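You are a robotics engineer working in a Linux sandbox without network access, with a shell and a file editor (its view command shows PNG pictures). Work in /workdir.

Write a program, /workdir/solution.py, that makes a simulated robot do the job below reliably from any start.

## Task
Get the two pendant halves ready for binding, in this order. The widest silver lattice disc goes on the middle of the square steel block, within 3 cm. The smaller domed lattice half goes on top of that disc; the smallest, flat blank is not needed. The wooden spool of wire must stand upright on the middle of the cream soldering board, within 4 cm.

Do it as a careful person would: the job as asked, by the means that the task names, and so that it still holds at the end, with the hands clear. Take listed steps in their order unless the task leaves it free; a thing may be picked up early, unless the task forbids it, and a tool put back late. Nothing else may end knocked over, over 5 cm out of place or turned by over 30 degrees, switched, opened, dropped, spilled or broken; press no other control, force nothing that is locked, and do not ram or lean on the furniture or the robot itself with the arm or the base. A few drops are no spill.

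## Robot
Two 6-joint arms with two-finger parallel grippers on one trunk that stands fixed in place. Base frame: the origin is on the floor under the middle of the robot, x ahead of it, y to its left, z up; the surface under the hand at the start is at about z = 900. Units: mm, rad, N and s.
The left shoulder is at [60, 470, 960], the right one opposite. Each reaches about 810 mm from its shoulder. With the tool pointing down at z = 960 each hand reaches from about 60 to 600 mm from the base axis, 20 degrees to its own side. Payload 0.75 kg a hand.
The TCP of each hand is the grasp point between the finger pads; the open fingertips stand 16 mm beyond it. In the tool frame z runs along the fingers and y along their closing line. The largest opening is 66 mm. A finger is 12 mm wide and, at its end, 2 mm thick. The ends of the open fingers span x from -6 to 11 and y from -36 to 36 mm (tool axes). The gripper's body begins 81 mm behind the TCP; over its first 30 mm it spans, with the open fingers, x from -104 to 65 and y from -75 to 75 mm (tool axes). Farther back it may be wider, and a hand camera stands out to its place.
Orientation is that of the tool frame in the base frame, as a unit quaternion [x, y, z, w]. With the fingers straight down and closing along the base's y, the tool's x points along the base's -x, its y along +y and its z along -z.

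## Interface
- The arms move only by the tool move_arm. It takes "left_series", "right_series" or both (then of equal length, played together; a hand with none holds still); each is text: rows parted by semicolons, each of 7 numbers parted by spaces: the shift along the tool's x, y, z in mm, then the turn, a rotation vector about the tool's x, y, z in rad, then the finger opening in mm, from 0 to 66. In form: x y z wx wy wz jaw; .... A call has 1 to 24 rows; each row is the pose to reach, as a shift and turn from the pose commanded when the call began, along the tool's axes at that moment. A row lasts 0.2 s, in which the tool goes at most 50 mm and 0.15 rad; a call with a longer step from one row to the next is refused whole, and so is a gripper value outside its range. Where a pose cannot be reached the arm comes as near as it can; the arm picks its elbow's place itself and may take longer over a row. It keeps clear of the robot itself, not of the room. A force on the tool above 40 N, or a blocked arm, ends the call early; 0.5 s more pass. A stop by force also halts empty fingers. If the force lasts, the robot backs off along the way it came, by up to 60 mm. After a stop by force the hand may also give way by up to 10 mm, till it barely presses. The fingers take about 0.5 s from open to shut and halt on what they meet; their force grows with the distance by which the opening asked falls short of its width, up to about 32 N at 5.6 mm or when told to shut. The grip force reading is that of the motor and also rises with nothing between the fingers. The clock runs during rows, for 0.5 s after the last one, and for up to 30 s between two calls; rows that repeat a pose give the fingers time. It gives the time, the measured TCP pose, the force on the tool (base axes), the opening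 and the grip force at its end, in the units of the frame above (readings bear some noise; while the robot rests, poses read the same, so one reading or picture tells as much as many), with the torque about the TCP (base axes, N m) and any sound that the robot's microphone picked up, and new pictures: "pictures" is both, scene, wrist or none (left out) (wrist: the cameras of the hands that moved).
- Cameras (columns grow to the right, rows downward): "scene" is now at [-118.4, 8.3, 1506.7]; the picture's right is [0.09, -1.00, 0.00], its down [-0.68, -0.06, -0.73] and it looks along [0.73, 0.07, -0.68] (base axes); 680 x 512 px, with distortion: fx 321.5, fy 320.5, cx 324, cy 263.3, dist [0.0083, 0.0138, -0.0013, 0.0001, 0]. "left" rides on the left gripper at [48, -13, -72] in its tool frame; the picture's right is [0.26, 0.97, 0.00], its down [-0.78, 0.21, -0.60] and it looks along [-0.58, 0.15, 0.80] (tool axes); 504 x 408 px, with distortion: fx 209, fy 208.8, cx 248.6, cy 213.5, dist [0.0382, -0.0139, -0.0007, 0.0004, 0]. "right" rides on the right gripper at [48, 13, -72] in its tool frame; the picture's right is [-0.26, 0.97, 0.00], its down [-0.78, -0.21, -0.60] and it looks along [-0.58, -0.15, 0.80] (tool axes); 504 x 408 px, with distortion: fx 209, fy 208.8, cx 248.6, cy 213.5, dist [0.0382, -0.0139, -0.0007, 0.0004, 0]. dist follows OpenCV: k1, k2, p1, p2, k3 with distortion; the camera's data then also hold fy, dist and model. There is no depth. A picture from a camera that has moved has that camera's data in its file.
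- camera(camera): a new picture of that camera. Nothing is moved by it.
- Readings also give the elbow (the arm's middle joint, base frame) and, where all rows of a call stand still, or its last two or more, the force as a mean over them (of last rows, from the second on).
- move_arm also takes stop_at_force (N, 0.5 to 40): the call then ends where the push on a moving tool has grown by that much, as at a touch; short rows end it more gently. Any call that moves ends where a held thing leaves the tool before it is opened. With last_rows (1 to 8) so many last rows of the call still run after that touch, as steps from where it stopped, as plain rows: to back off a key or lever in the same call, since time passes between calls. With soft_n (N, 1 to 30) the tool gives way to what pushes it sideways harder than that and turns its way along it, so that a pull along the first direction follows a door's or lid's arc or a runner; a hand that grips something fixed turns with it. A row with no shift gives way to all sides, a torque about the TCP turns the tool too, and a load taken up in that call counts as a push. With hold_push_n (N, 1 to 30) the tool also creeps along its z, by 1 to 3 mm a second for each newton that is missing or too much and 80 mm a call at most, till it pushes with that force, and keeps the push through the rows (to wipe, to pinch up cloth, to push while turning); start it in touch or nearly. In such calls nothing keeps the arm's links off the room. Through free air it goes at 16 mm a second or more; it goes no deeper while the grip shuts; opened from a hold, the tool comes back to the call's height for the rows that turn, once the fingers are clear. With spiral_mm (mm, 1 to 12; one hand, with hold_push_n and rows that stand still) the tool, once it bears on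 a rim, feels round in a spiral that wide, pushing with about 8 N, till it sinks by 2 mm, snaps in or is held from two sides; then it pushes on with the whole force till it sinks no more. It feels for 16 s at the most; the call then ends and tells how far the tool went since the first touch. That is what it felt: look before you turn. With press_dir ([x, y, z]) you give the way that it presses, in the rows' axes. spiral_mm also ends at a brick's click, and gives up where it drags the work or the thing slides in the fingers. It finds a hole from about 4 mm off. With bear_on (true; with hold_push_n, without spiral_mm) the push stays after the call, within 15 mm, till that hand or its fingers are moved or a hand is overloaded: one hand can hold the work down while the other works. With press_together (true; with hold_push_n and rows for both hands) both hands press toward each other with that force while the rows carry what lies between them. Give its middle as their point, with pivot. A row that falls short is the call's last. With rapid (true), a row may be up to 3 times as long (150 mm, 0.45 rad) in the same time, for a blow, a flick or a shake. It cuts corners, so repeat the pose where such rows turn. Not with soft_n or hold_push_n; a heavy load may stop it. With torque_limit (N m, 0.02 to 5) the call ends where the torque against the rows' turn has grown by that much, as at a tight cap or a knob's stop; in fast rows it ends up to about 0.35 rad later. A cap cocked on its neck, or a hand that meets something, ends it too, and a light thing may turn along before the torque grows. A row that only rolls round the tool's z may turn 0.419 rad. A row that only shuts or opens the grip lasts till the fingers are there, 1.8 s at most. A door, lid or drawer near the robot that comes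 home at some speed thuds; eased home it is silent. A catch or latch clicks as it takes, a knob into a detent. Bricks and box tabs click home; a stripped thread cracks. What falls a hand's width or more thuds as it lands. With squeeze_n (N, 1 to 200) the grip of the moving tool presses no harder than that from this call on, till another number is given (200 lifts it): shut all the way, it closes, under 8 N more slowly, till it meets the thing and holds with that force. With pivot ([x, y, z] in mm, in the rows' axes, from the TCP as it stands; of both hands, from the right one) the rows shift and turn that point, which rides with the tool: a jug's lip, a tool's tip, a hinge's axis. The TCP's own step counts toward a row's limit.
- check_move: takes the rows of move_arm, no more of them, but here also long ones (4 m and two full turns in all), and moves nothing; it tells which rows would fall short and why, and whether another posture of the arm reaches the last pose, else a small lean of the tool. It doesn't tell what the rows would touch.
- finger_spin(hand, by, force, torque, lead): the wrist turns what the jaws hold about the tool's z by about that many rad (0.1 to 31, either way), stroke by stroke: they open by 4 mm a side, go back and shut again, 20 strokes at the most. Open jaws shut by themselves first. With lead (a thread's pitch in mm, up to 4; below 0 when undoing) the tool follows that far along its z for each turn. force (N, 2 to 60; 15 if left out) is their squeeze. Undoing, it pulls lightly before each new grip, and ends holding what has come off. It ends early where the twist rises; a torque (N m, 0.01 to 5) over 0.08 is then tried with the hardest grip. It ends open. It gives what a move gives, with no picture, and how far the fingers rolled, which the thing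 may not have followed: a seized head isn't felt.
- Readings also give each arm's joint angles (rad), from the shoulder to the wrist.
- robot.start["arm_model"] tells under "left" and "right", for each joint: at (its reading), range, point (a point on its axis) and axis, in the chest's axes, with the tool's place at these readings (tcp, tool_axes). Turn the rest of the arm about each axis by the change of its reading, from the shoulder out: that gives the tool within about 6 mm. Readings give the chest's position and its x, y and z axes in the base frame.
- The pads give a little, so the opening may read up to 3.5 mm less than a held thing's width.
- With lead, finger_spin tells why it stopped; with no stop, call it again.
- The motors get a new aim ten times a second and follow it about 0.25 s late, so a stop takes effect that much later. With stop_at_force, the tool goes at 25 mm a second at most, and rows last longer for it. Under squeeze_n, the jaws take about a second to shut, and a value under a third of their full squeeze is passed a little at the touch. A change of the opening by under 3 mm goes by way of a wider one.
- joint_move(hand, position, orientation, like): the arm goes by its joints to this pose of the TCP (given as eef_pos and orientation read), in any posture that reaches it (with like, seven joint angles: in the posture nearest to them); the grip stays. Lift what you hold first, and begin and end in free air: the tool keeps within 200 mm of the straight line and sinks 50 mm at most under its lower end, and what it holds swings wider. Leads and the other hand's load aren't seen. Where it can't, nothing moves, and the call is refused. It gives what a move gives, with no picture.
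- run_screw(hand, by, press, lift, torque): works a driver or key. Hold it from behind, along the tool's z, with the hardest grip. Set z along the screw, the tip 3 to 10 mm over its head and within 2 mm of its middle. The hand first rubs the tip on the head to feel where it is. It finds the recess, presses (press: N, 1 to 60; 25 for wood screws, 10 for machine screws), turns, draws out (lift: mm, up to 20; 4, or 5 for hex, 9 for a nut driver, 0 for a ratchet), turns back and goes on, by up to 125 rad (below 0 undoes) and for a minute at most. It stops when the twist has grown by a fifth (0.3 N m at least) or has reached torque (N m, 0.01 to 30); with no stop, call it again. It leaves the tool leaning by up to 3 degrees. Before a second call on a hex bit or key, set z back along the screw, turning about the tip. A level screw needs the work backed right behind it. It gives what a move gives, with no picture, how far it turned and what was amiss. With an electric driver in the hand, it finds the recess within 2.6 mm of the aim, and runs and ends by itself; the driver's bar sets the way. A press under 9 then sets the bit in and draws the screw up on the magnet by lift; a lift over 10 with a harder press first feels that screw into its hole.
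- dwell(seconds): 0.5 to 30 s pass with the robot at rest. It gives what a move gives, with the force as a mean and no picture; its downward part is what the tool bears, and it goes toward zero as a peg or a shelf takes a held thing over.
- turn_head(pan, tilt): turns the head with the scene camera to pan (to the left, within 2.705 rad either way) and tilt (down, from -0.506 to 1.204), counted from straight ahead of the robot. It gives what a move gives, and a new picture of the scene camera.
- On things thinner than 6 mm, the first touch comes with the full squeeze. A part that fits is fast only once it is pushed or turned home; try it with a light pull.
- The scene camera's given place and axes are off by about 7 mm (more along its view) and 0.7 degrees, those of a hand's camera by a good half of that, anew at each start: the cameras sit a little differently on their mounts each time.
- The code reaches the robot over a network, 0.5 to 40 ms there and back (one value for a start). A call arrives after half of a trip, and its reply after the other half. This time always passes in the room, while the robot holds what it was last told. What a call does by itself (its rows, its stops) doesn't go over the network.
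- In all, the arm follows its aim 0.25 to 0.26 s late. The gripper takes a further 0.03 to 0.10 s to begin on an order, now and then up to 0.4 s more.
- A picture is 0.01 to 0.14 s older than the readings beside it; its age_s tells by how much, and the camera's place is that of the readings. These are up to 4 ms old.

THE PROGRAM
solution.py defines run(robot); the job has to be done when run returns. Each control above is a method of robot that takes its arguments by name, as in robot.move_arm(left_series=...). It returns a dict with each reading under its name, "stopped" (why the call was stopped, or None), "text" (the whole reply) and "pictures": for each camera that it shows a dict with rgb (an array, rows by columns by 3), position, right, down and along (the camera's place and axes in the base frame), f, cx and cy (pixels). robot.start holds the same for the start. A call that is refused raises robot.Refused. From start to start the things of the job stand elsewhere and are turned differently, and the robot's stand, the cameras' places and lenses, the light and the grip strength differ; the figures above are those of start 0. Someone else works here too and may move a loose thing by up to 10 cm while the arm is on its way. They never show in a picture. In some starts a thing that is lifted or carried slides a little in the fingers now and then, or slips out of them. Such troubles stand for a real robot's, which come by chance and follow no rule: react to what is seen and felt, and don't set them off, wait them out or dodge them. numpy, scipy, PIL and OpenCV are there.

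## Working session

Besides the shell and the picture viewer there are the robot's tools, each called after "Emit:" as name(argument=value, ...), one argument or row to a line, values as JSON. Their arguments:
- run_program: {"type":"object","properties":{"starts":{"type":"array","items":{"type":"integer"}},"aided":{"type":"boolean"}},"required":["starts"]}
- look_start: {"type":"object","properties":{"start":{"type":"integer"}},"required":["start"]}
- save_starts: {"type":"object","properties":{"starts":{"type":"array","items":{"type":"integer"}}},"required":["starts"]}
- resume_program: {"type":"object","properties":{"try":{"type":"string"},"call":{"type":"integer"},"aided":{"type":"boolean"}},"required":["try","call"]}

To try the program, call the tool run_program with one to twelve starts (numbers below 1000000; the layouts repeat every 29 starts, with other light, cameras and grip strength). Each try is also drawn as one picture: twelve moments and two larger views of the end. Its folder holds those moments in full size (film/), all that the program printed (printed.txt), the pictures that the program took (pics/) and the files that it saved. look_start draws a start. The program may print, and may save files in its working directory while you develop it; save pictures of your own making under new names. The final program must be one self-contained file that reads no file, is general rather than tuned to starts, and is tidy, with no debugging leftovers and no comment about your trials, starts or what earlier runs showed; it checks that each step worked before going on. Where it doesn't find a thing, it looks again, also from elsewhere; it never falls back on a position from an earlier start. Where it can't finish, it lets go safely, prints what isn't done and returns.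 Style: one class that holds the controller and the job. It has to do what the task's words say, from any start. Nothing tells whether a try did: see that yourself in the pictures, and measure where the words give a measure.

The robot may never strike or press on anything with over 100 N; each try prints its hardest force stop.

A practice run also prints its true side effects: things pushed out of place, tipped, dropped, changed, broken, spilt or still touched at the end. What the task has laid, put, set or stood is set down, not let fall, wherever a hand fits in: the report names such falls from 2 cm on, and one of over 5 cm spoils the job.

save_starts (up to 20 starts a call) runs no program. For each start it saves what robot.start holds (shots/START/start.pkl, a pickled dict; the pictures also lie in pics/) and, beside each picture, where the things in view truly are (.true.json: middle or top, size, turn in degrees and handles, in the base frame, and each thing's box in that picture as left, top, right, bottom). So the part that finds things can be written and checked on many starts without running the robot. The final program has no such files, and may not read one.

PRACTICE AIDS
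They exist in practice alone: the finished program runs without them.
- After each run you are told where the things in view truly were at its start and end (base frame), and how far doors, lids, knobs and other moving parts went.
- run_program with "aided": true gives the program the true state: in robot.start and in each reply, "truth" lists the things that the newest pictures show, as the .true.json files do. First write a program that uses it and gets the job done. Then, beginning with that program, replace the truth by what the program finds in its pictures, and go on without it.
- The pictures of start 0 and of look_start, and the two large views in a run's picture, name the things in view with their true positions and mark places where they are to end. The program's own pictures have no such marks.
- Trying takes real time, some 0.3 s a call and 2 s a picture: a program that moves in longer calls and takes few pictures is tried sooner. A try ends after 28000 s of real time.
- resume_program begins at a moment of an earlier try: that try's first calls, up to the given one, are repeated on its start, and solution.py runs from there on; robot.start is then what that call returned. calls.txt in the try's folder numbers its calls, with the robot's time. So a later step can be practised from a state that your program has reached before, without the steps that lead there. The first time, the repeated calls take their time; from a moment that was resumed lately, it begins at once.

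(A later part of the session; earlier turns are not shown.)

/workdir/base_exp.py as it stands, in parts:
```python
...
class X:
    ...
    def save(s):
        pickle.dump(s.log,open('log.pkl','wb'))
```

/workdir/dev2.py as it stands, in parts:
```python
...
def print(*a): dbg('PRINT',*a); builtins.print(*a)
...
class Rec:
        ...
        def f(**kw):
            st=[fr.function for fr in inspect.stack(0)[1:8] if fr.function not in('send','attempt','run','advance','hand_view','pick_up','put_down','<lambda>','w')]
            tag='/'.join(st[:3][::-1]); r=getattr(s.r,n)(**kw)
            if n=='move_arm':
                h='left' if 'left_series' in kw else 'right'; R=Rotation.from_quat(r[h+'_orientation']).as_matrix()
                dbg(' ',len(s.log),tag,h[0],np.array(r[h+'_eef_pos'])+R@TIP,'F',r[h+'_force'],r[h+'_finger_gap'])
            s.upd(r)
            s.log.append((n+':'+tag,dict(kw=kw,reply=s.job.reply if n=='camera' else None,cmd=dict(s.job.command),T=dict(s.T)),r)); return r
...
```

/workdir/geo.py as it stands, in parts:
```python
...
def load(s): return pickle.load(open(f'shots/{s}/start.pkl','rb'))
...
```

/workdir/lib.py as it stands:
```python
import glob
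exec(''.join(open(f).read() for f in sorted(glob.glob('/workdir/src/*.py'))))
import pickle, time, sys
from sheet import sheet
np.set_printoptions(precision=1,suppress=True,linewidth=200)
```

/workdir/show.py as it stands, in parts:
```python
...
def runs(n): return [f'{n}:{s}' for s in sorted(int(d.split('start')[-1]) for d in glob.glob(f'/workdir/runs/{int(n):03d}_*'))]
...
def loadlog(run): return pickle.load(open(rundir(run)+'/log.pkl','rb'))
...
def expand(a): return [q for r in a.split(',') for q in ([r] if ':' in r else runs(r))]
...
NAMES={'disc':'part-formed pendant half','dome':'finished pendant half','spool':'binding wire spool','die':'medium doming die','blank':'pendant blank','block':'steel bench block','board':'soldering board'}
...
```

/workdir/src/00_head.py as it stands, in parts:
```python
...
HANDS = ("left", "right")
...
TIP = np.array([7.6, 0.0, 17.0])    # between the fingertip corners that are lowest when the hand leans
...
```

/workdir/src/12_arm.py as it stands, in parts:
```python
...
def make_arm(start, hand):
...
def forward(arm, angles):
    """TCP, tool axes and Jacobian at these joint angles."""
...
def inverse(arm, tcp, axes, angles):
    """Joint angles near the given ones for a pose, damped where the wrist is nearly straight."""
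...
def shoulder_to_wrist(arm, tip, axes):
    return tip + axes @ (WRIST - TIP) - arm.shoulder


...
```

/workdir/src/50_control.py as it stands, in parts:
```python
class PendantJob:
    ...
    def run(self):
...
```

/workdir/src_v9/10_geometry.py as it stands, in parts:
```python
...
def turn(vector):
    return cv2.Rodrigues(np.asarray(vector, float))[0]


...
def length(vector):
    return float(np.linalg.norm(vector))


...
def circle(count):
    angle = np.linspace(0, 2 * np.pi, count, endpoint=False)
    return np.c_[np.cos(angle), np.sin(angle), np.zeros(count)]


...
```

Emit:
run_program(
  starts=[1,8,10,11,13,14],
  aided=true,
)

```text
start 1: the program ran to its end; ended at 418 s after 160 calls; force stops 0; side effects: wire spool tipped; picture: runs/010_start1/film.png
truly, at the start (base frame, mm): part-formed pendant half middle [295.0, 302.0, 902.0], turned -1.0 degrees; steel bench block top [486.0, 123.0, 920.0], turned -176.0 degrees; finished pendant half middle [317.0, 102.0, 904.0], turned 85.0 degrees; binding wire spool middle [585.0, 31.0, 925.0], turned -177.0 degrees; soldering board top [371.0, -62.0, 914.0], turned -38.0 degrees; soldering board middle [371.0, -62.0, 907.0], turned -36.0 degrees; steel bench block middle [486.0, 123.0, 910.0], turned -170.0 degrees; medium doming die middle [560.0, 320.0, 926.0], turned -90.0 degrees; silver ring middle [482.0, -263.0, 906.0], turned -90.0 degrees; silver ring middle [474.0, -287.0, 906.0], turned -90.0 degrees; silver ring middle [506.0, -263.0, 906.0], turned -90.0 degrees; parts dish middle [494.0, -280.0, 909.0], turned -90.0 degrees; hand file middle [569.0, -275.0, 911.0], turned -86.0 degrees; silver ring middle [514.0, -286.0, 906.0], turned -90.0 degrees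; medium ball punch middle [560.0, 516.0, 955.0], turned -90.0 degrees
truly, at the end (base frame, mm): part-formed pendant half middle [295.0, 302.0, 902.0], turned -1.0 degrees; steel bench block top [486.0, 123.0, 920.0], turned -176.0 degrees; finished pendant half middle [317.0, 102.0, 904.0], turned 85.0 degrees; binding wire spool middle [508.0, 50.0, 925.0], turned 82.0 degrees; soldering board top [371.0, -62.0, 914.0], turned -38.0 degrees; nail brush middle [512.0, -750.0, 917.0], turned -90.0 degrees; gas knob middle [499.0, -510.0, 1056.0], turned to 0.0 degrees (shut 0.0, open 90.0); spark button middle [490.0, -484.0, 1025.0], slid to -0.0 (shut 0.0, open 5.0); smallest ball punch middle [560.0, 724.0, 950.0], turned -90.0 degrees; slim ball punch middle [560.0, 672.0, 951.0], turned -90.0 degrees; butane torch middle [505.0, -526.0, 972.0], turned -70.0 degrees; smaller ball punch middle [560.0, 620.0, 952.0], turned -90.0 degrees; small ball punch middle [560.0, 568.0, 953.0], turned -90.0 degrees; punch rack middle [560.0, 620.0, 920.0], turned -90.0 degrees; medium ball punch middle [560.0, 516.0, 955.0], turned -90.0 degrees
truly, parts that move: gas knob turns from 0 (shut) to 90 (open) degrees: 0 at the start, 0 to 0 on the way, 0 at the end; spark button slides from 0 (shut) to 5 (open) mm: -0 at the start, -0 to -0 on the way, -0 at the end; chain-nose pliers handle turns from 0 (shut) to 28 (open) degrees: 0 at the start, 0 to 0 on the way, 0 at the end; sweeps drawer slides from 0 (shut) to 260 (open) mm: 0 at the start, 0 to 0 on the way, 0 at the end
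mode 1
Trouble: looking for the spool at [480.  50.] showed nothing.
Trouble: looking for the spool at [ 688. -236.] showed nothing.
Trouble: looking for the spool at [ 676. -318.] showed nothing.
Trouble: looking for the spool at [480.  50.] showed nothing.
Trouble: looking for the spool at [ 688. -234.] showed nothing.
Trouble: looking for the spool at [ 670. -318.] showed nothing.
Trouble: looking for the spool at [480.  50.] showed nothing.
Trouble: looking for the spool at [ 688. -236.] showed nothing.
Trouble: looking for the spool at [ 670. -318.] showed nothing.
Trouble: looking for the spool at [480.  50.] showed nothing.
Trouble: looking for the spool at [ 688. -236.] showed nothing.
Trouble: looking for the spool at [ 668. -318.] showed nothing.
Trouble: looking for the spool at [480.  50.] showed nothing.
Trouble: looking for the spool at [ 688. -236.] showed nothing.
Trouble: looking for the spool at [ 670. -318.] showed nothing.
Trouble: looking for the spool at [480.  50.] showed nothing.
Trouble: looking for the spool at [ 688. -236.] showed nothing.
Trouble: looking for the spool at [ 666. -318.] showed nothing.
Trouble: looking for the spool at [ 678. -318.] showed nothing.
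Trouble: looking for the spool at [480.  50.] showed nothing.
Trouble: looking for the spool at [ 688. -236.] showed nothing.
Trouble: looking for the spool at [ 678. -318.] showed nothing.
Trouble: looking for the spool at [ 666. -318.] showed nothing.
Not done: placing the spool

start 8: the program ran to its end; ended at 236 s after 158 calls; force stops 0; side effects: solder board was pushed out of place; picture: runs/010_start8/film.png
truly, at the start (base frame, mm): part-formed pendant half middle [364.0, 334.0, 902.0], turned -70.0 degrees; steel bench block top [544.0, 141.0, 920.0], turned 158.0 degrees; finished pendant half middle [353.0, 225.0, 904.0], turned 1.0 degrees; binding wire spool middle [683.0, 71.0, 925.0], turned 15.0 degrees; soldering board top [310.0, -55.0, 914.0], turned -34.0 degrees; medium doming die middle [560.0, 370.0, 926.0], turned -90.0 degrees; gas knob middle [591.0, -460.0, 1056.0], turned to 0.0 degrees (shut 0.0, open 90.0); spark button middle [582.0, -434.0, 1025.0], slid to -0.0 (shut 0.0, open 5.0); steel bench block middle [544.0, 141.0, 910.0], turned 164.0 degrees; small ball punch middle [560.0, 618.0, 953.0], turned -90.0 degrees; butane torch middle [597.0, -476.0, 972.0], turned -70.0 degrees; smaller ball punch middle [560.0, 670.0, 952.0], turned -90.0 degrees; nail brush middle [512.0, -700.0, 917.0], turned -90.0 degrees; punch rack middle [560.0, 670.0, 920.0], turned -90.0 degrees; pendant blank middle [596.0, -340.0, 901.0], turned -90.0 degrees; slim ball punch middle [560.0, 722.0, 951.0], turned -90.0 degrees
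truly, at the end (base frame, mm): part-formed pendant half middle [364.0, 334.0, 902.0], turned -70.0 degrees; steel bench block top [522.0, 151.0, 920.0], turned 162.0 degrees; finished pendant half middle [353.0, 225.0, 904.0], turned 1.0 degrees; binding wire spool middle [321.0, -109.0, 939.0], turned -83.0 degrees; soldering board top [321.0, -109.0, 914.0], turned -33.0 degrees; nail brush middle [512.0, -700.0, 917.0], turned -90.0 degrees; slim ball punch middle [560.0, 722.0, 951.0], turned -90.0 degrees; smallest ball punch middle [560.0, 774.0, 950.0], turned -90.0 degrees; smaller ball punch middle [560.0, 670.0, 952.0], turned -90.0 degrees; small ball punch middle [560.0, 618.0, 953.0], turned -90.0 degrees; punch rack middle [560.0, 670.0, 920.0], turned -90.0 degrees; medium ball punch middle [560.0, 566.0, 955.0], turned -90.0 degrees
truly, parts that move: gas knob turns from 0 (shut) to 90 (open) degrees: 0 at the start, 0 to 0 on the way, 0 at the end; spark button slides from 0 (shut) to 5 (open) mm: -0 at the start, -0 to -0 on the way, -0 at the end; chain-nose pliers handle turns from 0 (shut) to 28 (open) degrees: 0 at the start, 0 to 0 on the way, 0 at the end
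mode 1
Trouble: stopped in row 3 (left hand): the held thing left the tool; the commanded pose is now the measured one.
The spool is 3 mm from the middle of the board.
The job is done.

start 10: the program ran to its end; ended at 339 s after 196 calls; force stops 2, the hardest at 40 N; side effects: none; picture: runs/010_start10/film.png
truly, at the start (base frame, mm): part-formed pendant half middle [309.0, 283.0, 902.0], turned -152.0 degrees; steel bench block top [620.0, 168.0, 920.0], turned 80.0 degrees; finished pendant half middle [311.0, 2.0, 904.0], turned -97.0 degrees; binding wire spool middle [529.0, 27.0, 925.0], turned -143.0 degrees; soldering board top [361.0, -136.0, 914.0], turned -174.0 degrees; soldering board middle [361.0, -136.0, 907.0], turned -172.0 degrees; medium doming die middle [560.0, 370.0, 926.0], turned -90.0 degrees; steel bench block middle [620.0, 168.0, 910.0], turned 86.0 degrees; silver ring middle [543.0, -257.0, 906.0], turned -90.0 degrees; silver ring middle [535.0, -281.0, 906.0], turned -90.0 degrees; silver ring middle [567.0, -257.0, 906.0], turned -90.0 degrees; parts dish middle [555.0, -274.0, 909.0], turned -90.0 degrees; silver ring middle [555.0, -295.0, 906.0], turned -90.0 degrees; silver ring middle [575.0, -280.0, 906.0], turned -90.0 degrees; hand file middle [630.0, -269.0, 911.0], turned -86.0 degrees
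truly, at the end (base frame, mm): part-formed pendant half middle [309.0, 283.0, 902.0], turned -152.0 degrees; steel bench block top [620.0, 168.0, 920.0], turned 80.0 degrees; finished pendant half middle [311.0, 2.0, 904.0], turned -97.0 degrees; binding wire spool middle [361.0, -166.0, 939.0], turned -109.0 degrees; soldering board top [361.0, -170.0, 914.0], turned -166.0 degrees; nail brush middle [512.0, -700.0, 917.0], turned -90.0 degrees; slim ball punch middle [560.0, 722.0, 951.0], turned -90.0 degrees; smaller ball punch middle [560.0, 670.0, 952.0], turned -90.0 degrees; smallest ball punch middle [560.0, 774.0, 950.0], turned -90.0 degrees; small ball punch middle [560.0, 618.0, 953.0], turned -90.0 degrees; punch rack middle [560.0, 670.0, 920.0], turned -90.0 degrees; medium ball punch middle [560.0, 566.0, 955.0], turned -90.0 degrees; gas knob middle [560.0, -504.0, 1056.0], turned to 0.0 degrees (shut 0.0, open 90.0); spark button middle [551.0, -478.0, 1025.0], slid to -0.0 (shut 0.0, open 5.0); butane torch middle [566.0, -520.0, 972.0], turned -70.0 degrees
truly, parts that move: gas knob turns from 0 (shut) to 90 (open) degrees: 0 at the start, 0 to 0 on the way, 0 at the end; spark button slides from 0 (shut) to 5 (open) mm: -0 at the start, -0 to -0 on the way, -0 at the end; chain-nose pliers handle turns from 0 (shut) to 28 (open) degrees: 0 at the start, 0 to 0 on the way, 0 at the end
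mode 0
Trouble: no hand can take the spool from [ 724. -182.] to its place.
Trouble: looking for the spool at [ 702. -280.] showed nothing.
Trouble: looking for the spool at [442. 164.] showed nothing.
Trouble: no hand can take the spool from [ 724. -182.] to its place.
Trouble: looking for the spool at [ 704. -280.] showed nothing.
Trouble: looking for the spool at [442. 164.] showed nothing.
Trouble: looking for the spool at [ 704. -280.] showed nothing.
Trouble: no hand can take the spool from [ 724. -182.] to its place.
Trouble: stopped in row 1 (left hand): the force on the tool passed its limit at 40 N (the readings are from after the stop); the commanded pose is now the measured one.
Trouble: stopped in row 2 (left hand): the force on the tool passed its limit at 40 N (the readings are from after the stop); the commanded pose is now the measured one.
The spool is 3 mm from the middle of the board.
The job is done.

start 11: the program ran to its end; ended at 243 s after 156 calls; force stops 0; side effects: none; picture: runs/010_start11/film.png
truly, at the start (base frame, mm): part-formed pendant half middle [334.0, 307.0, 902.0], turned 35.0 degrees; steel bench block top [524.0, 147.0, 920.0], turned 142.0 degrees; finished pendant half middle [267.0, 103.0, 904.0], turned -45.0 degrees; binding wire spool middle [659.0, 144.0, 925.0], turned 0.0 degrees; soldering board top [316.0, -109.0, 914.0], turned -133.0 degrees; soldering board middle [316.0, -109.0, 907.0], turned -131.0 degrees; medium doming die middle [560.0, 320.0, 926.0], turned -90.0 degrees; steel bench block middle [524.0, 147.0, 910.0], turned 148.0 degrees; silver ring middle [543.0, -217.0, 906.0], turned -90.0 degrees; silver ring middle [535.0, -241.0, 906.0], turned -90.0 degrees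; silver ring middle [567.0, -217.0, 906.0], turned -90.0 degrees; parts dish middle [555.0, -234.0, 909.0], turned -90.0 degrees; silver ring middle [555.0, -255.0, 906.0], turned -90.0 degrees; silver ring middle [575.0, -241.0, 906.0], turned -90.0 degrees; hand file middle [630.0, -229.0, 911.0], turned -86.0 degrees; small ball punch middle [560.0, 568.0, 953.0], turned -90.0 degrees
truly, at the end (base frame, mm): part-formed pendant half middle [334.0, 307.0, 902.0], turned 35.0 degrees; steel bench block top [523.0, 148.0, 920.0], turned 144.0 degrees; finished pendant half middle [267.0, 103.0, 904.0], turned -45.0 degrees; binding wire spool middle [319.0, -110.0, 939.0], turned 63.0 degrees; soldering board top [316.0, -109.0, 914.0], turned -133.0 degrees; nail brush middle [512.0, -750.0, 917.0], turned -90.0 degrees; smallest ball punch middle [560.0, 724.0, 950.0], turned -90.0 degrees; slim ball punch middle [560.0, 672.0, 951.0], turned -90.0 degrees; smaller ball punch middle [560.0, 620.0, 952.0], turned -90.0 degrees; small ball punch middle [560.0, 568.0, 953.0], turned -90.0 degrees; punch rack middle [560.0, 620.0, 920.0], turned -90.0 degrees; gas knob middle [560.0, -464.0, 1056.0], turned to 0.0 degrees (shut 0.0, open 90.0); medium ball punch middle [560.0, 516.0, 955.0], turned -90.0 degrees; spark button middle [551.0, -439.0, 1025.0], slid to -0.0 (shut 0.0, open 5.0)
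truly, parts that move: gas knob turns from 0 (shut) to 90 (open) degrees: 0 at the start, 0 to 0 on the way, 0 at the end; spark button slides from 0 (shut) to 5 (open) mm: -0 at the start, -0 to -0 on the way, -0 at the end; chain-nose pliers handle turns from 0 (shut) to 28 (open) degrees: 0 at the start, 0 to 0 on the way, 0 at the end
mode 1
Trouble: no hand can take the spool from [ 710. -232.] to its place.
Trouble: the fingers, 26 mm apart, do not hold the spool.
Trouble: the fingers, 26 mm apart, do not hold the spool.
Trouble: stopped in row 1 (left hand): the held thing left the tool; the commanded pose is now the measured one.
The spool is 3 mm from the middle of the board.
The job is done.

start 13: the program ran to its end; ended at 168 s after 88 calls; force stops 0; side effects: none; picture: runs/010_start13/film.png
truly, at the start (base frame, mm): part-formed pendant half middle [250.0, 157.0, 902.0], turned -26.0 degrees; steel bench block top [498.0, 144.0, 920.0], turned 156.0 degrees; finished pendant half middle [326.0, 108.0, 904.0], turned -44.0 degrees; binding wire spool middle [564.0, -65.0, 925.0], turned -145.0 degrees; soldering board top [342.0, -76.0, 914.0], turned 78.0 degrees; soldering board middle [342.0, -76.0, 907.0], turned 80.0 degrees; steel bench block middle [498.0, 144.0, 910.0], turned 162.0 degrees; silver ring middle [481.0, -263.0, 906.0], turned -90.0 degrees; silver ring middle [473.0, -287.0, 906.0], turned -90.0 degrees; silver ring middle [505.0, -263.0, 906.0], turned -90.0 degrees; parts dish middle [493.0, -280.0, 909.0], turned -90.0 degrees; silver ring middle [493.0, -301.0, 906.0], turned -90.0 degrees; silver ring middle [513.0, -287.0, 906.0], turned -90.0 degrees; hand file middle [568.0, -275.0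, 911.0], turned -86.0 degrees; medium doming die middle [560.0, 320.0, 926.0], turned -90.0 degrees; pendant blank middle [503.0, -390.0, 901.0], turned -90.0 degrees
truly, at the end (base frame, mm): part-formed pendant half middle [250.0, 157.0, 902.0], turned -26.0 degrees; steel bench block top [498.0, 144.0, 920.0], turned 156.0 degrees; finished pendant half middle [326.0, 108.0, 904.0], turned -44.0 degrees; binding wire spool middle [340.0, -82.0, 939.0], turned -161.0 degrees; soldering board top [342.0, -76.0, 914.0], turned 78.0 degrees; gas knob middle [498.0, -510.0, 1056.0], turned to 0.0 degrees (shut 0.0, open 90.0); nail brush middle [512.0, -750.0, 917.0], turned -90.0 degrees; spark button middle [489.0, -484.0, 1025.0], slid to -0.0 (shut 0.0, open 5.0); smallest ball punch middle [560.0, 724.0, 950.0], turned -90.0 degrees; butane torch middle [504.0, -526.0, 972.0], turned -70.0 degrees; slim ball punch middle [560.0, 672.0, 951.0], turned -90.0 degrees; smaller ball punch middle [560.0, 620.0, 952.0], turned -90.0 degrees; small ball punch middle [560.0, 568.0, 953.0], turned -90.0 degrees; punch rack middle [560.0, 620.0, 920.0], turned -90.0 degrees; medium ball punch middle [560.0, 516.0, 955.0], turned -90.0 degrees
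truly, parts that move: spark button slides from 0 (shut) to 5 (open) mm: -0 at the start, -0 to -0 on the way, -0 at the end; gas knob turns from 0 (shut) to 90 (open) degrees: 0 at the start, 0 to 0 on the way, 0 at the end; chain-nose pliers handle turns from 0 (shut) to 28 (open) degrees: 0 at the start, 0 to 0 on the way, 0 at the end; sweeps drawer slides from 0 (shut) to 260 (open) mm: 0 at the start, 0 to 0 on the way, 0 at the end
mode 3
Trouble: looking for the spool at [ 678. -308.] showed nothing.
Trouble: looking for the spool at [ 704. -220.] showed nothing.
The spool is 7 mm from the middle of the board.
The job is done.

start 14: the program ran to its end; ended at 98 s after 67 calls; force stops 0; side effects: none; picture: runs/010_start14/film.png
truly, at the start (base frame, mm): part-formed pendant half middle [377.0, 261.0, 902.0], turned 94.0 degrees; steel bench block top [564.0, 154.0, 920.0], turned 52.0 degrees; finished pendant half middle [329.0, 98.0, 904.0], turned 117.0 degrees; binding wire spool middle [653.0, 47.0, 925.0], turned -167.0 degrees; soldering board top [364.0, -38.0, 914.0], turned -6.0 degrees; soldering board middle [364.0, -38.0, 907.0], turned -4.0 degrees; silver ring middle [543.0, -198.0, 906.0], turned -90.0 degrees; silver ring middle [535.0, -222.0, 906.0], turned -90.0 degrees; parts dish middle [555.0, -215.0, 909.0], turned -90.0 degrees; silver ring middle [567.0, -198.0, 906.0], turned -90.0 degrees; steel bench block middle [564.0, 154.0, 910.0], turned 58.0 degrees; silver ring middle [555.0, -236.0, 906.0], turned -90.0 degrees; silver ring middle [575.0, -222.0, 906.0], turned -90.0 degrees; hand file middle [630.0, -210.0, 911.0], turned -86.0 degrees; medium doming die middle [560.0, 420.0, 926.0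], turned -90.0 degrees
truly, at the end (base frame, mm): part-formed pendant half middle [377.0, 261.0, 902.0], turned 94.0 degrees; steel bench block top [540.0, 180.0, 920.0], turned 34.0 degrees; finished pendant half middle [329.0, 98.0, 904.0], turned 117.0 degrees; binding wire spool middle [363.0, -48.0, 939.0], turned -175.0 degrees; soldering board top [364.0, -38.0, 914.0], turned -6.0 degrees; nail brush middle [512.0, -650.0, 917.0], turned -90.0 degrees; smaller ball punch middle [560.0, 720.0, 952.0], turned -90.0 degrees; small ball punch middle [560.0, 668.0, 953.0], turned -90.0 degrees; slim ball punch middle [560.0, 772.0, 951.0], turned -90.0 degrees; medium ball punch middle [560.0, 616.0, 955.0], turned -90.0 degrees; smallest ball punch middle [560.0, 824.0, 950.0], turned -90.0 degrees; punch rack middle [560.0, 720.0, 920.0], turned -90.0 degrees
truly, parts that move: gas knob turns from 0 (shut) to 90 (open) degrees: 0 at the start, 0 to 0 on the way, 0 at the end; spark button slides from 0 (shut) to 5 (open) mm: -0 at the start, -0 to -0 on the way, -0 at the end; chain-nose pliers handle turns from 0 (shut) to 28 (open) degrees: 0 at the start, 0 to 0 on the way, 0 at the end
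mode 1
The spool is 10 mm from the middle of the board.
The job is done.
```

```bash
cd /workdir && cat > brief.sh <<'E'
#!/bin/bash
# brief.sh run start from to
awk -v a=$3 -v b=$4 '{ if ($1 ~ /^[0-9]+$/) n=$1; if (n>=a && n<=b) print }' runs/$(printf %03d $1)_start$2/debug.txt | grep -v -e "park/" -e "picture" -e "tilt \[-\?0\. *-\?0\.\]" -e "tilt \[ 0\. -0\.\]" -e calibrate -e plan_carry | sed 's/  */ /g; s/\/follow//; s/\/nudge//; s/\.[0-9]\([], ]\)/\1/g; s/surround_//; s/\[ /[/g' | cut -c1-${5:-130}
E
chmod +x brief.sh; ./brief.sh 10 14 12 48 | grep -v sink; echo; grep -B3 -e "T soldering" -e "T steel" runs/010_start8/debug.txt | sed 's/  */ /g' | cut -c1-110 | head -40
```

```text
 12 spool/reach l [654 37 911] F [-27, 19, -1] 65.9
 13 spool/reach l [656 38 917] F [29, -21, -0] 65.9
 14 grasp/set_jaw l [656 37 918] F [27, -20, -0] 31.3
 T binding w [655, 49, 925] 0
PRINT mode 1
 15 hover/reach l [655. 37 926] F [1, -1, -8] 31.3
 T binding w [653, 49, 933] 1
 16 tipped/reach l [568. 99 921] F [-22, 14, -6] 31.0
 T binding w [566, 102, 930] 25
 T steel ben [541, 178, 910] 0
 17 tipped/reach l [566 100 921] F [-5, 2, -8] 31.0
 18 tipped/reach l [568 103 927] F [28, -21, 3] 31.0
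 T binding w [567, 106, 936] 24
 19 tipped/release/set_jaw l [570 104 929] F [30, -21, 5] 65.9
 T binding w [558, 108, 925] 0
 20 release/reach l [551 118 984] F [3, -3, -5] 65.9
 * read_scene S[564 106 900]+-2 Y[708 -142 900]--1 Y[684 -232 900]--1 Y[552 106 900]--1 L[386 262 900]+3 L[340 98 900]+4 L[568 -32
 * plan_grip spool left cost - lean 0.60 head -0.88 -1.02
 25 examine_spool/look_down_on l [522 153 1025] F [-21, 14, -9] 65.9
 26 examine_spool/look_down_on l [540 132 1015] F [-25, 17, -11] 65.9
 * find_spool [560 111 898] tilt [0 -1] seen 0.68 score 2.55 dip 1.65 [0. 0. 1.]
 28 examine_spool l [544 130 953] F [19, -13, 1] 65.9
 * find_spool [555 105 895] tilt [0 -1] seen 0.52 score 2.46 dip 1.51 [0. 0. 1.]
 30 spool/reach l [542 117 941. ] F [-14, 11, -1] 65.9
 31 spool/reach l [543 118 942] F [-6, 3, -7] 65.9
 32 spool/reach l [556 103 909] F [-16, 12, -1] 65.9
 33 spool/reach l [557 100 914. ] F [-16, 11, -3] 65.9
 34 grasp/set_jaw l [558 98 916] F [-0, 0, 1] 32.0
 35 carry/reach l [557. 98 940] F [-2, 1, -9] 32.0
 T binding w [556, 106, 950] 0
 36 sight_goal/carry l [330. 11 948] F [-1, 1, -9] 32.0
 T binding w [328, 18, 955] 2
 * find_slab [360 -47 911. ] tilt [2 -2] seen 0.58 score 0.27
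 38 hover/reach l [363 -51 939] F [-9, 19, -4] 32.0
 T binding w [362, -44, 945] 3
 39 hover/reach l [363 -53 943] F [-1, 2, -8] 32.0
 T binding w [362, -46, 950] 3
 T binding w [362, -49, 952] 2
 T binding w [361, -47, 944] 2
 T binding w [360, -46, 940] 2

 T binding w [685.0, 75.0, 939.0] 0
 15 tipped/reach/follow l [603.2 127.9 919.2] F [-21.3, 13.1, -4.6] 31.0
 T binding w [598.0, 129.0, 930.0] 32
 T steel ben [524.0, 150.0, 910.0] 0
--
 T binding w [281.0, 163.0, 947.0] 1
 98 sight_goal/carry/follow l [281.4 6.5 946.4] F [0.9, 0.6, -9.4] 31.4
 T binding w [276.0, 9.0, 925.0] 1
 T soldering [319.0, -103.0, 907.0] 0
--
 102 carry/reach/follow l [282.1 5.7 943.9] F [-3.6, 5.8, 13.1] 31.0
 103 sight_goal/carry/follow l [295.2 -38.4 948.2] F [0.4, -0.4, -8.4] 32.0
 T binding w [272.0, -12.0, 929.0] 17
 T soldering [321.0, -109.0, 907.0] 0
```

```bash
cd /workdir && ./brief.sh 10 8 20 112 110 | grep -v -e sink -e look_down -e read_scene | awk '/T binding/{l=$0; next} {if(l){print l; l=""} print}'
```

```text
 * plan_lying_grip left lean 0.50 head -0.55
 * find_spool [603 111 891. ] tilt [1. 1] seen 0.59 score 2.27 dip 0.14 [-0 0 0. ]
 27 examine_spool l [599 115 941] F [-22, 15, -4] 66.0
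 * find_spool [596 108 896] tilt [1 2] seen 0.61 score 2.28 dip 0.19 [-0 0 0. ]
 29 lying_spool l [598 108 940] F [-23, 16, -6] 66.0
 30 lying_spool/reach l [598 107 923] F [16, -9, 3] 66.0
 40 grasp/set_jaw l [597 107 898. ] F [-8, 4, 0] 31.4
 T binding w [596, 110, 916] 90
 41 carry/reach l [597 108. 927. ] F [-0, 0, -8] 31.4
 T binding w [595, 110, 946] 90
 42 carry l [422 107 919] F [6, -7, -1] 31.4
 T binding w [415, 106, 931] 94
 43 carry l [349 107 920] F [2, -1, -5] 31.4
 T binding w [341, 105, 930] 95
 44 hover/reach l [349 105 915] F [7, -16, 0] 31.4
 T binding w [338, 102, 916] 90
 55 set_down/release/set_jaw l [349 102 907] F [0, -4, 5] 65.0
 T binding w [342, 98, 917] 90
 56 release/reach l [330 91. 956] F [1, -0, -8] 66.0
 * plan_lying_grip left lean 0.95 head -2.62
 * find_spool [350 108 902. ] tilt [2 -3] seen 0.74 score 2.27 dip 0.05 [0 0 0. ]
 64 examine_spool l [342 103 954] F [-0, -2, 4] 66.0
 * find_spool [341 104 896] tilt [0 -1] seen 0.55 score 2.23 dip 1.64 [0 0 0. ]
 66 lying_spool l [336. 98 944] F [17, -10, -1] 66.0
 67 lying_spool/reach l [332 101 923] F [3, -0, 5] 66.0
 75 grasp/set_jaw l [332 100 899] F [-16, 10, 1] 31.0
 76 carry/reach l [332 101 921. ] F [0, -0, -8] 31.0
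 T binding w [340, 101, 939] 90
 77 carry/reach l [333 101 927] F [-0, 0, -9] 31.0
 T binding w [340, 100, 946] 90
 78 carry l [291 148 935] F [-4, 6, -6] 31.0
 T binding w [299, 138, 948] 37
 79 carry l [268 170 934] F [-12, 12, -1] 31.0
 T binding w [278, 162, 941] 1
 80 hover/reach l [268 169 925] F [1, -2, 4] 31.0
 T binding w [278, 161, 925] 1
 85 set_down/release/set_jaw l [268 169. 918] F [4, -3, 5] 66.0
 86 release/reach l [294 163 968] F [-15, 12, -3] 66.0
 * plan_grip spool left cost - lean 0.60 head -0.97 -1.14
 * find_spool [285 170 904] tilt [2. -1] seen 0.92 score 2.37 dip 1.60 [0. 0. 1.]
 92 examine_spool l [271 191. 958] F [7, -11, 0] 66.0
 * find_spool [280 165 895] tilt [0 -1] seen 0.76 score 2.25 dip 1.63 [0. 0. 1.]
 94 spool/reach l [269 180. 943] F [0, 0, 7] 66.0
 95 spool/reach l [282 162 913] F [-6, 10, 0] 66.0
 96 grasp/set_jaw l [285. 161 914] F [-2, 3, 2] 31.7
 T binding w [282, 161, 926] 0
 97 carry/reach l [284 163. 935] F [0, -1, -11] 31.7
 T binding w [281, 163, 947] 1
 98 sight_goal/carry l [281 6 946] F [0, 0, -9] 31.4
 T binding w [276, 9, 925] 1
 T soldering [319, -103, 907] 0
 * find_slab [323 -94 909] tilt [1 0] seen 0.49 score 0.22
 100 carry/reach l [282 4 944] F [0, -4, 14] 31.0
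 101 carry/reach l [282 5 944] F [-2, 4, 12] 31.0
 102 carry/reach l [282 5 943] F [-3, 5, 13] 31.0
 103 sight_goal/carry l [295 -38 948] F [0, -0, -8] 32.0
 T binding w [272, -12, 929] 17
 T soldering [321, -109, 907] 0
 T binding w [269, -10, 928] 11
 * find_slab [325 -105 910] tilt [2 -1] seen 0.60 score 0.28
 105 hover/reach l [298 -43 941] F [7, -18, -0] 0.0
 T binding w [263, -3, 925] 0
PRINT Trouble: stopped in row 3 (left hand): the held thing left the tool; the commanded pose is now the measu
 * plan_grip spool left cost - lean 0.60 head -0.92 -1.16
 * find_spool [272 7. 906] tilt [2. -1] seen 0.85 score 2.36 dip 1.43 [0. 0. 1.]
```

```bash
cd /workdir && cat > slides.py <<'E'
from show import *
for r in expand(sys.argv[1]):
    L=loadlog(r); loadlog.cache_clear(); held=None; out=[]
    for i,(tag,x,rep) in enumerate(L):
        if not tag.startswith('move'): continue
        h='left' if 'left_series' in x['kw'] else 'right'; R=Rotation.from_quat(rep[h+'_orientation']).as_matrix(); tip=np.array(rep[h+'_eef_pos'])+R@TIP
        if 'grasp' in tag:
            held=min([k for k in('disc','dome','spool') if NAMES[k] in x['T']],key=lambda k:length(x['T'][NAMES[k]]['centre']-tip)); prev=None
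        if 'release' in tag or 'park' in tag: held=None
        if held:
            t=x['T'][NAMES[held]]; loc=R.T@(t['centre']-tip)
            if prev is not None and (length(loc-prev)>8 or rep['stopped'] or abs(t.get('tilt',0)-pt)>8) and 'tipped' not in tag: out.append(f"  {i} {held} {tag.split(':')[1][:16]} d{(R@(loc-prev)).round().astype(int)} z{t['centre'][2]:.0f} tilt{t.get('tilt')} gap{rep[h+'_finger_gap']}")
            prev=loc; pt=t.get('tilt',0)
    if out: print(r); print('\n'.join(out))
E
python3 slides.py 8,9,10; grep -B4 -A3 -e "T soldering" runs/010_start10/debug.txt | sed 's/  */ /g' | cut -c1-110 | head -24
```

```text
9:1
  84 spool carry/reach/foll d[-22  22 -36] z917 tilt90 gap0.0
9:3
  27 disc carry/reach/foll d[  5   5 -27] z902 tilt0 gap0.8
9:12
  58 dome set_down/sink/nu d[0 0 0] z937 tilt1 gap39.5
10:8
  42 spool carry/follow d[-4 -1 -8] z931 tilt94 gap31.4
  78 spool carry/follow d[-8 -4  3] z948 tilt37 gap31.0
  79 spool carry/follow d[-5  0  1] z941 tilt1 gap31.0
  98 spool sight_goal/carry d[ -2   2 -33] z925 tilt1 gap31.4
  103 spool sight_goal/carry d[-17  23  -1] z929 tilt17 gap32.0
  105 spool hover/reach/foll d[-12  14   2] z925 tilt0 gap0.0
10:10
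  39 spool carry/follow d[-10   1   5] z945 tilt87 gap30.8
  114 spool carry/follow d[ -3 -19   7] z959 tilt0 gap30.8
  152 spool set_down/sink/nu d[ 0 -1  0] z950 tilt4 gap31.2
  153 spool carry/reach/foll d[-2  1  1] z940 tilt3 gap31.2
10:11
  83 spool carry/reach/foll d[  0  -2 -25] z916 tilt90 gap25.7
  84 spool sink/nudge d[ 0  0 -3] z916 tilt90 gap0.0
  107 spool carry/follow d[4 2 2] z953 tilt8 gap31.9
10:13
  51 spool carry/follow d[-6  3 -5] z945 tilt33 gap31.0
  52 spool carry/follow d[-1  1 -2] z935 tilt4 gap31.0
 146 carry/reach/follow l [417.1 156.1 938.1] F [-0.1, 2.3, -10.6] 31.2
 T binding w [412.0, 150.0, 945.0] 1
 147 sight_goal/carry/follow l [332.2 -56.3 933.1] F [-9.3, 18.9, -2.7] 31.2
 T binding w [326.0, -62.0, 934.0] 2
 T soldering [361.0, -149.0, 907.0] 0
 148 sight_goal/carry/follow l [320.5 -84.7 948.2] F [0.5, 2.5, -10.0] 31.2
 T binding w [315.0, -90.0, 949.0] 3
 T soldering [361.0, -170.0, 907.0] 0
 149 picture
 * find_slab [ 367.3 -163.6 913.3] tilt [-1.6 3.9] seen 0.61 score 0.31
 150 hover/reach/follow l [ 369.6 -165. 940. ] F [-11.0, 19.9, -2.7] 31.2
```

```bash
cd /workdir && ./brief.sh 10 11 19 110 110 | grep -v -e sink -e look_down -e read_scene -e examine | awk '/T binding/{l=$0; next} {if(l){print l; l=""} print}' | head -36; ./brief.sh 10 1 15 27 190 | grep -v -e sink -e look_down;  ./brief.sh 10 10 17 40 190 | grep -e find_spool -e read_scene -e "T bind" -e plan
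```

```text
 19 tipped/reach l [588 186 930. ] F [32, -14, 2] 30.8
 T binding w [584, 191, 938] 35
 20 tipped/release/set_jaw l [584 179 933] F [30, -16, 3] 66.0
 T binding w [602, 190, 917] 90
 21 release/reach l [562 189 988] F [3, -1, -6] 66.0
 * plan_lying_grip None
PRINT Trouble: no hand can take the spool from [710. -232.] to its place.
 * plan_lying_grip left lean 0.50 head 0.13
 * find_spool [600 184. 904] tilt [0 1] seen 0.85 score 1.75 dip 0.12 [-1. 0 0. ]
 * find_spool [600 184 902] tilt [0 1] seen 0.75 score 2.30 dip 0.13 [-1. 0 0. ]
 30 lying_spool l [604 184 946] F [-19, 12, -2] 66.0
 31 lying_spool/reach l [604 185 928] F [1, -1, 5] 66.0
 39 grasp/set_jaw l [605 185 903] F [-2, 3, 2] 31.9
 T binding w [606, 187, 917] 91
 40 carry/reach l [603 185. 930] F [0, 0, -7] 31.9
 T binding w [605, 186, 944] 92
 41 carry/reach l [605 185 935] F [25, -16, 1] 31.9
 T binding w [606, 187, 949] 91
 42 carry l [391. 134 925] F [10, -15, -2] 31.7
 T binding w [394, 136, 941] 91
 43 carry l [339 121 924] F [9, -16, -2] 31.7
 T binding w [341, 121, 923] 91
 62 set_down/release/set_jaw l [341 119 898] F [0, -3, 4] 66.0
 63 release/reach l [323 107. 949] F [0, -0, -7] 66.0
 * plan_lying_grip left lean 0.95 head -2.62
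 * find_spool [344 117 901] tilt [1 -1] seen 0.83 score 2.40 dip 0.30 [0 0 0. ]
 * find_spool [343 123 900] tilt [0 -0] seen 0.70 score 2.42 dip 1.40 [0 0 0. ]
 73 lying_spool l [335 117 947] F [17, -12, -2] 66.0
 74 lying_spool/reach l [336 118 928] F [2, -1, 3] 66.0
 82 grasp/set_jaw l [334 118 904] F [-2, 1, 4] 31.2
 T binding w [342, 125, 916] 90
 83 carry/reach l [333 119 929] F [-0, -0, -6] 25.7
PRINT Trouble: the fingers, 26 mm apart, do not hold the spool.
PRINT Trouble: the fingers, 26 mm apart, do not hold the spool.
PRINT Trouble: stopped in row 1 (left hand): the held thing left the tool; the commanded pose is now the measu
 85 <module>/release/set_jaw l [334 118 932. ] F [1, -0, 1] 65.8
 15 tipped/reach l [501 91. 938] F [-17, 15, -0] 30.9
 T binding w [501, 100, 950] 34
 16 tipped/reach l [500 93 940] F [-16, 13, -7] 30.9
 17 tipped/reach l [503 91 937] F [18, -16, 13] 30.9
 T binding w [502, 101, 949] 38
 18 tipped/release/set_jaw l [503. 91 937] F [-10, 8, -1] 65.9
 T binding w [508, 50, 925] 179
 19 release/reach l [485 106 994] F [1, -2, -6] 65.9
 * read_scene Y[480 50 900]+-2 Y[688 -236 900]--1 Y[678 -318 900]--1 L[496 -390 900]+5 L[284 294 900]+3 L[314 100 900]+4 L[644 570 900]-4.5
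 * plan_lying_grip left lean 0.95 head 0.17
 * find_spool [476 33 937] tilt [0. -0] seen 0.45 score 1.63 dip 0.48 [-1. -0 0. ]
PRINT Trouble: looking for the spool at [480. 50.] showed nothing.
 * read_scene Y[480 50 900]+-2 Y[688 -236 900]--1 Y[670 -318 900]--1 L[496 -390 900]+5 L[314 100 900]+4 L[284 292 900]+3 L[644 570 900]-4.5
 * plan_lying_grip right lean 0.95 head -0.55
 * read_scene Y[724 -182 900]+-1 Y[532 68 900]--1 Y[702 -282 900]--1 L[328 14 900]+3 L[574 -386 900]+4 L[330 310 900]+3 L[566 62 900]-3.5
 * plan_lying_grip None
 * read_scene Y[724 -180 900]+-1 Y[532 68 900]--1 Y[700 -280 900]--1 L[328 14 900]+3 L[574 -386 900]+4 L[330 310 900]+3 L[566 62 900]-3.5
 * plan_lying_grip left lean 0.95 head -0.40
 * find_spool [503 61 900] tilt [1 1] seen 0.83 score 2.10 dip 0.09 [-0 0 0. ]
 * find_spool [514 73 897. ] tilt [0 0] seen 0.91 score 1.93 dip 0.10 [-0 0 0. ]
 T binding w [510, 53, 916] 90
 T binding w [511, 54, 942] 90
 T binding w [426, 141, 945] 87
 T binding w [420, 150, 945] 87
```

```bash
cd /workdir && cat > t23.py <<'E'
from show import *
rows=[]
for k,r in enumerate(runs(9)+runs(10)):
    L=loadlog(r); st=L[0][2]; arms={h:make_arm(st,h) for h in HANDS}; loadlog.cache_clear()
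    for i,(tag,x,rep) in enumerate(L):
        if tag.startswith('move') and not rep['stopped']:
            h='left' if 'left_series' in x['kw'] else 'right'; R=Rotation.from_quat(rep[h+'_orientation']).as_matrix(); tcp=np.array(rep[h+'_eef_pos']); arm=arms[h]
            row=np.array(x['kw'][h+'_series'].split(';')[-1].split(),float); o,f=x['cmd'][h]; cmd=(o+f@row[:3],f@turn(row[3:6]))
            q=inverse(arm,tcp,R,np.array(rep[h+'_joint angles'])[arm.live]); lead=inverse(arm,*cmd,q)-q
            J=forward(arm,q)[2]; tau=J.T@np.r_[np.array(rep[h+'_force'])/1000,rep[h+'_torque']]
            tip=tcp+R@TIP; w=shoulder_to_wrist(arm,tip,R)
            rows.append([k,i,length((tip-arm.shoulder)[:2]),length(w[:2]),*lead,*tau,*q,h=='left'])
            if r=='10:10' and 144<=i<=153: print(i,tag[9:30],tip,'cmd',cmd[0]+cmd[1]@TIP,(lead*1000).round(),tau.round(1))
rows=np.array(rows); np.save('leads.npy',rows)
im=np.full((560,1200,3),255,np.uint8); rng=np.random.default_rng(0); cols=rng.integers(0,220,(30,3))
for c,j in enumerate((1,2,4)):
    for g in range(-60,61,20): cv2.line(im,(c*400,140-g*2),(c*400+390,140-g*2),(0,0,0) if g==0 else (210,210,210))
    for g in range(-3,4): cv2.line(im,(c*400+200+g*50,290),(c*400+200+g*50,550),(210,210,210)); cv2.line(im,(c*400,420-g*40),(c*400+390,420-g*40),(210,210,210))
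    for w in rows:
        col=cols[int(w[0])].tolist()
        cv2.circle(im,(int(c*400+(w[2]-250)*0.72),int(140-w[4+j]*2000)),1,col,-1)
        cv2.circle(im,(int(c*400+200+w[10+j]*(25 if j<4 else 100)),int(420-w[4+j]*2000)),1,col,-1)
cv2.imwrite('v/a.png',im)
E
python3 t23.py; grep -A1 "145 grasp" runs/010_start10/debug.txt | cut -c1-150;  grep -B1 " 146 " runs/010_start10/debug.txt | cut -c1-150
```

```text
144 surround_spool/reach/ [417.7 156.7 914.6] cmd [421.  152.8 914.6] [  3.  13. -14. -12.  -6.  15.] [-0.3  0.5  4.6 -0.   2.5  0. ]
145 grasp/set_jaw [418.7 155.7 914.4] cmd [421.  152.8 914.6] [ 3.  8. -9. -7. -6.  8.] [-0.4 -0.   4.3  0.   2.4  0.1]
146 carry/reach/follow [417.1 156.1 938.1] cmd [419.6 153.6 953.1] [  0. -22. -12.   2.   3.  -7.] [-0.8  4.7  4.3 -0.1  1.2  0.1]
147 sight_goal/carry/foll [332.2 -56.3 933.1] cmd [330.3 -61.2 935.2] [  4.   5. -13.  12.  -1.  -3.] [-0.3  1.4  6.2 -0.1  3.2 -0. ]
148 sight_goal/carry/foll [320.5 -84.7 948.2] cmd [319.9 -87.7 974.6] [  1. -37.  -6.  11.  -6.  -4.] [-0.9  5.7  4.3 -0.1  1.3  0.1]
150 hover/reach/follow [ 369.6 -165.   940. ] cmd [ 371.2 -166.3  942.7] [-3. -1. -2.  8. -8. -2.] [ 0.8  2.2  4.5  0.   4.1 -0. ]
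151 hover/reach/follow [ 372.1 -167.5  947.6] cmd [ 372.2 -168.2  980.5] [ -1. -49.   9.   5. -12.  -3.] [-0.3 -1.5 -5.6 -0.1 -5.6 -0. ]
  145 grasp/set_jaw l [418.7 155.7 914.4] F [-10.4, 10.0, 1.7] 31.2
      T binding w [413.0, 149.0, 925.0] 1
   * plan_carry top 951 first [418.7 155.7 938.7] mid [368.   30.2 938.7] end [320.9 -86.3 950.7]
  146 carry/reach/follow l [417.1 156.1 938.1] F [-0.1, 2.3, -10.6] 31.2
```

View /workdir/v/a.png

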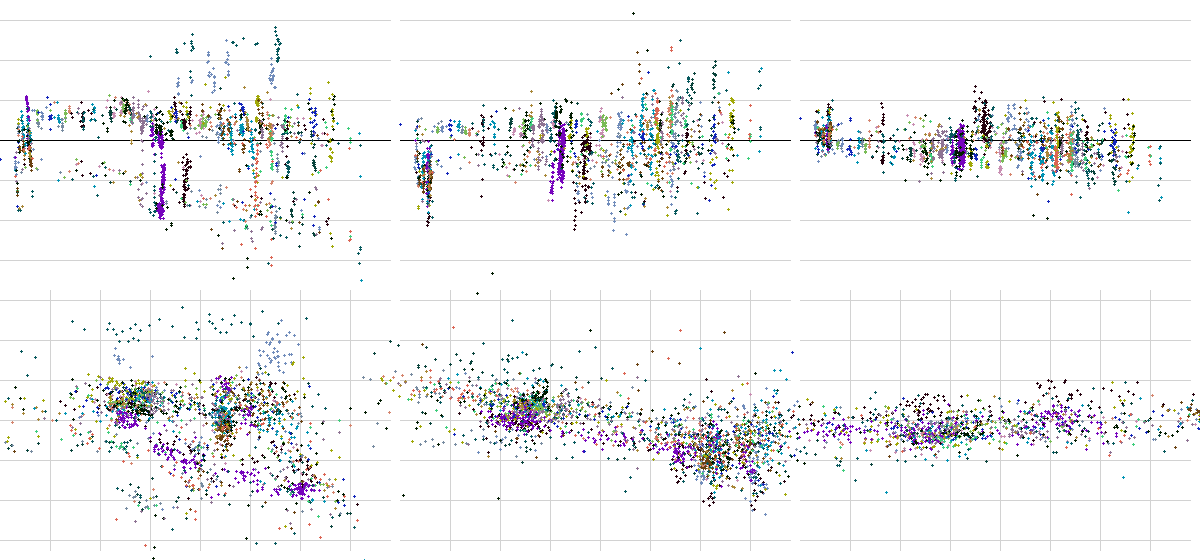

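```bash
cd /workdir && cat > t24.py <<'E'
from show import *
import os
if not os.path.exists('leads2.npy'):
  rows=[]
  for k,r in enumerate(runs(9)+runs(10)):
    L=loadlog(r); st=L[0][2]; arms={h:make_arm(st,h) for h in HANDS}; loadlog.cache_clear(); hist={h:[] for h in HANDS}
    for i,(tag,x,rep) in enumerate(L[:130]):
        if tag.startswith('move') and not rep['stopped']:
            h='left' if 'left_series' in x['kw'] else 'right'; R=Rotation.from_quat(rep[h+'_orientation']).as_matrix(); tcp=np.array(rep[h+'_eef_pos']); arm=arms[h]
            o,f=x['cmd'][h]; q=inverse(arm,tcp,R,np.array(rep[h+'_joint angles'])[arm.live]); c=q; Q=[]
            for row in x['kw'][h+'_series'].split(';')[::-1]:
                row=np.array(row.split(),float); c=inverse(arm,o+f@row[:3],f@turn(row[3:6]),c); Q.append(c)
            hist[h]+=Q[::-1]; H=np.array(hist[h][-40:]); d=np.diff(H,axis=0); run=np.zeros(6)
            for j in range(6):
                for e in d[::-1,j]:
                    if e*d[-1,j]<=0: break
                    run[j]+=e
            tip=tcp+R@TIP; w=shoulder_to_wrist(arm,tip,R); el=np.array(rep[h+'_elbow'])-arm.shoulder
            if 'sink' in tag or 'jaw' in tag or 'tipped' in tag: continue
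            rows.append([k,i,length((tip-arm.shoulder)[:2]),length(w[:2]),length(el[:2]),*(Q[0]-q),*run,*d[-1]])
  np.save('leads2.npy',rows)
A=np.load('leads2.npy')
for j in range(6):
    for s in(-1,1):
        m=A[:,11+j]*s>(0.08 if j in(1,2) else 0.04); X=np.c_[np.ones(m.sum()),(A[m,2]-300)/400]; y=A[m,5+j]*1000
        if m.sum()<5: continue
        c=np.linalg.lstsq(X,y,rcond=None)[0]; res=y-X@c
        per=[res[A[m,0]==k].mean() for k in np.unique(A[m,0])]
        bins=[np.median(y[(A[m,2]>=a)&(A[m,2]<a+100)]) if ((A[m,2]>=a)&(A[m,2]<a+100)).any() else np.nan for a in range(250,750,100)]
        print(j,s,m.sum(),'near %.0f far %.0f sd %.1f per-start sd %.1f'%(c[0],c[0]+c[1],res.std(),np.std(per)),np.array(bins))
E
python3 t24.py
```

```text
0 -1 328 near 12 far -6 sd 9.7 per-start sd 5.8 [12.1 -3.5 -2.1 -0.1 -2.9]
0 1 207 near 2 far 3 sd 3.3 per-start sd 1.9 [3.1 3.8 2.4 3.2 1.5]
1 -1 95 near -13 far -43 sd 11.3 per-start sd 7.9 [-13.4 -17.2 -31.2 -35.6 -37. ]
1 1 335 near 14 far 7 sd 9.4 per-start sd 5.2 [13.6 13.6  8.9  7.4  5. ]
2 -1 358 near -19 far -7 sd 11.3 per-start sd 5.2 [-16.1 -11.6 -12.7 -10.2  -6.6]
2 1 169 near 4 far 10 sd 6.9 per-start sd 3.7 [ 5.1  7.8  4.2  9.4 12.4]
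3 -1 126 near 3 far -8 sd 12.6 per-start sd 8.6 [ -1.7  -2.7  -2.1  -5.9 -10.9]
3 1 160 near 9 far -0 sd 15.4 per-start sd 11.1 [ 5.  -1.2  6.6  1.4  2.7]
4 -1 262 near -4 far -10 sd 6.7 per-start sd 3.0 [ -4.6  -6.5  -6.1  -7.8 -12.5]
4 1 288 near 8 far -2 sd 7.7 per-start sd 4.1 [ 6.4  3.2  3.4  0.3 -3. ]
5 -1 231 near -8 far -3 sd 9.4 per-start sd 5.8 [-0.5 -4.7 -6.  -2.4 -4.2]
5 1 156 near -1 far 4 sd 9.8 per-start sd 5.8 [ 0.   4.4 -1.8  4.4  5.3]
```

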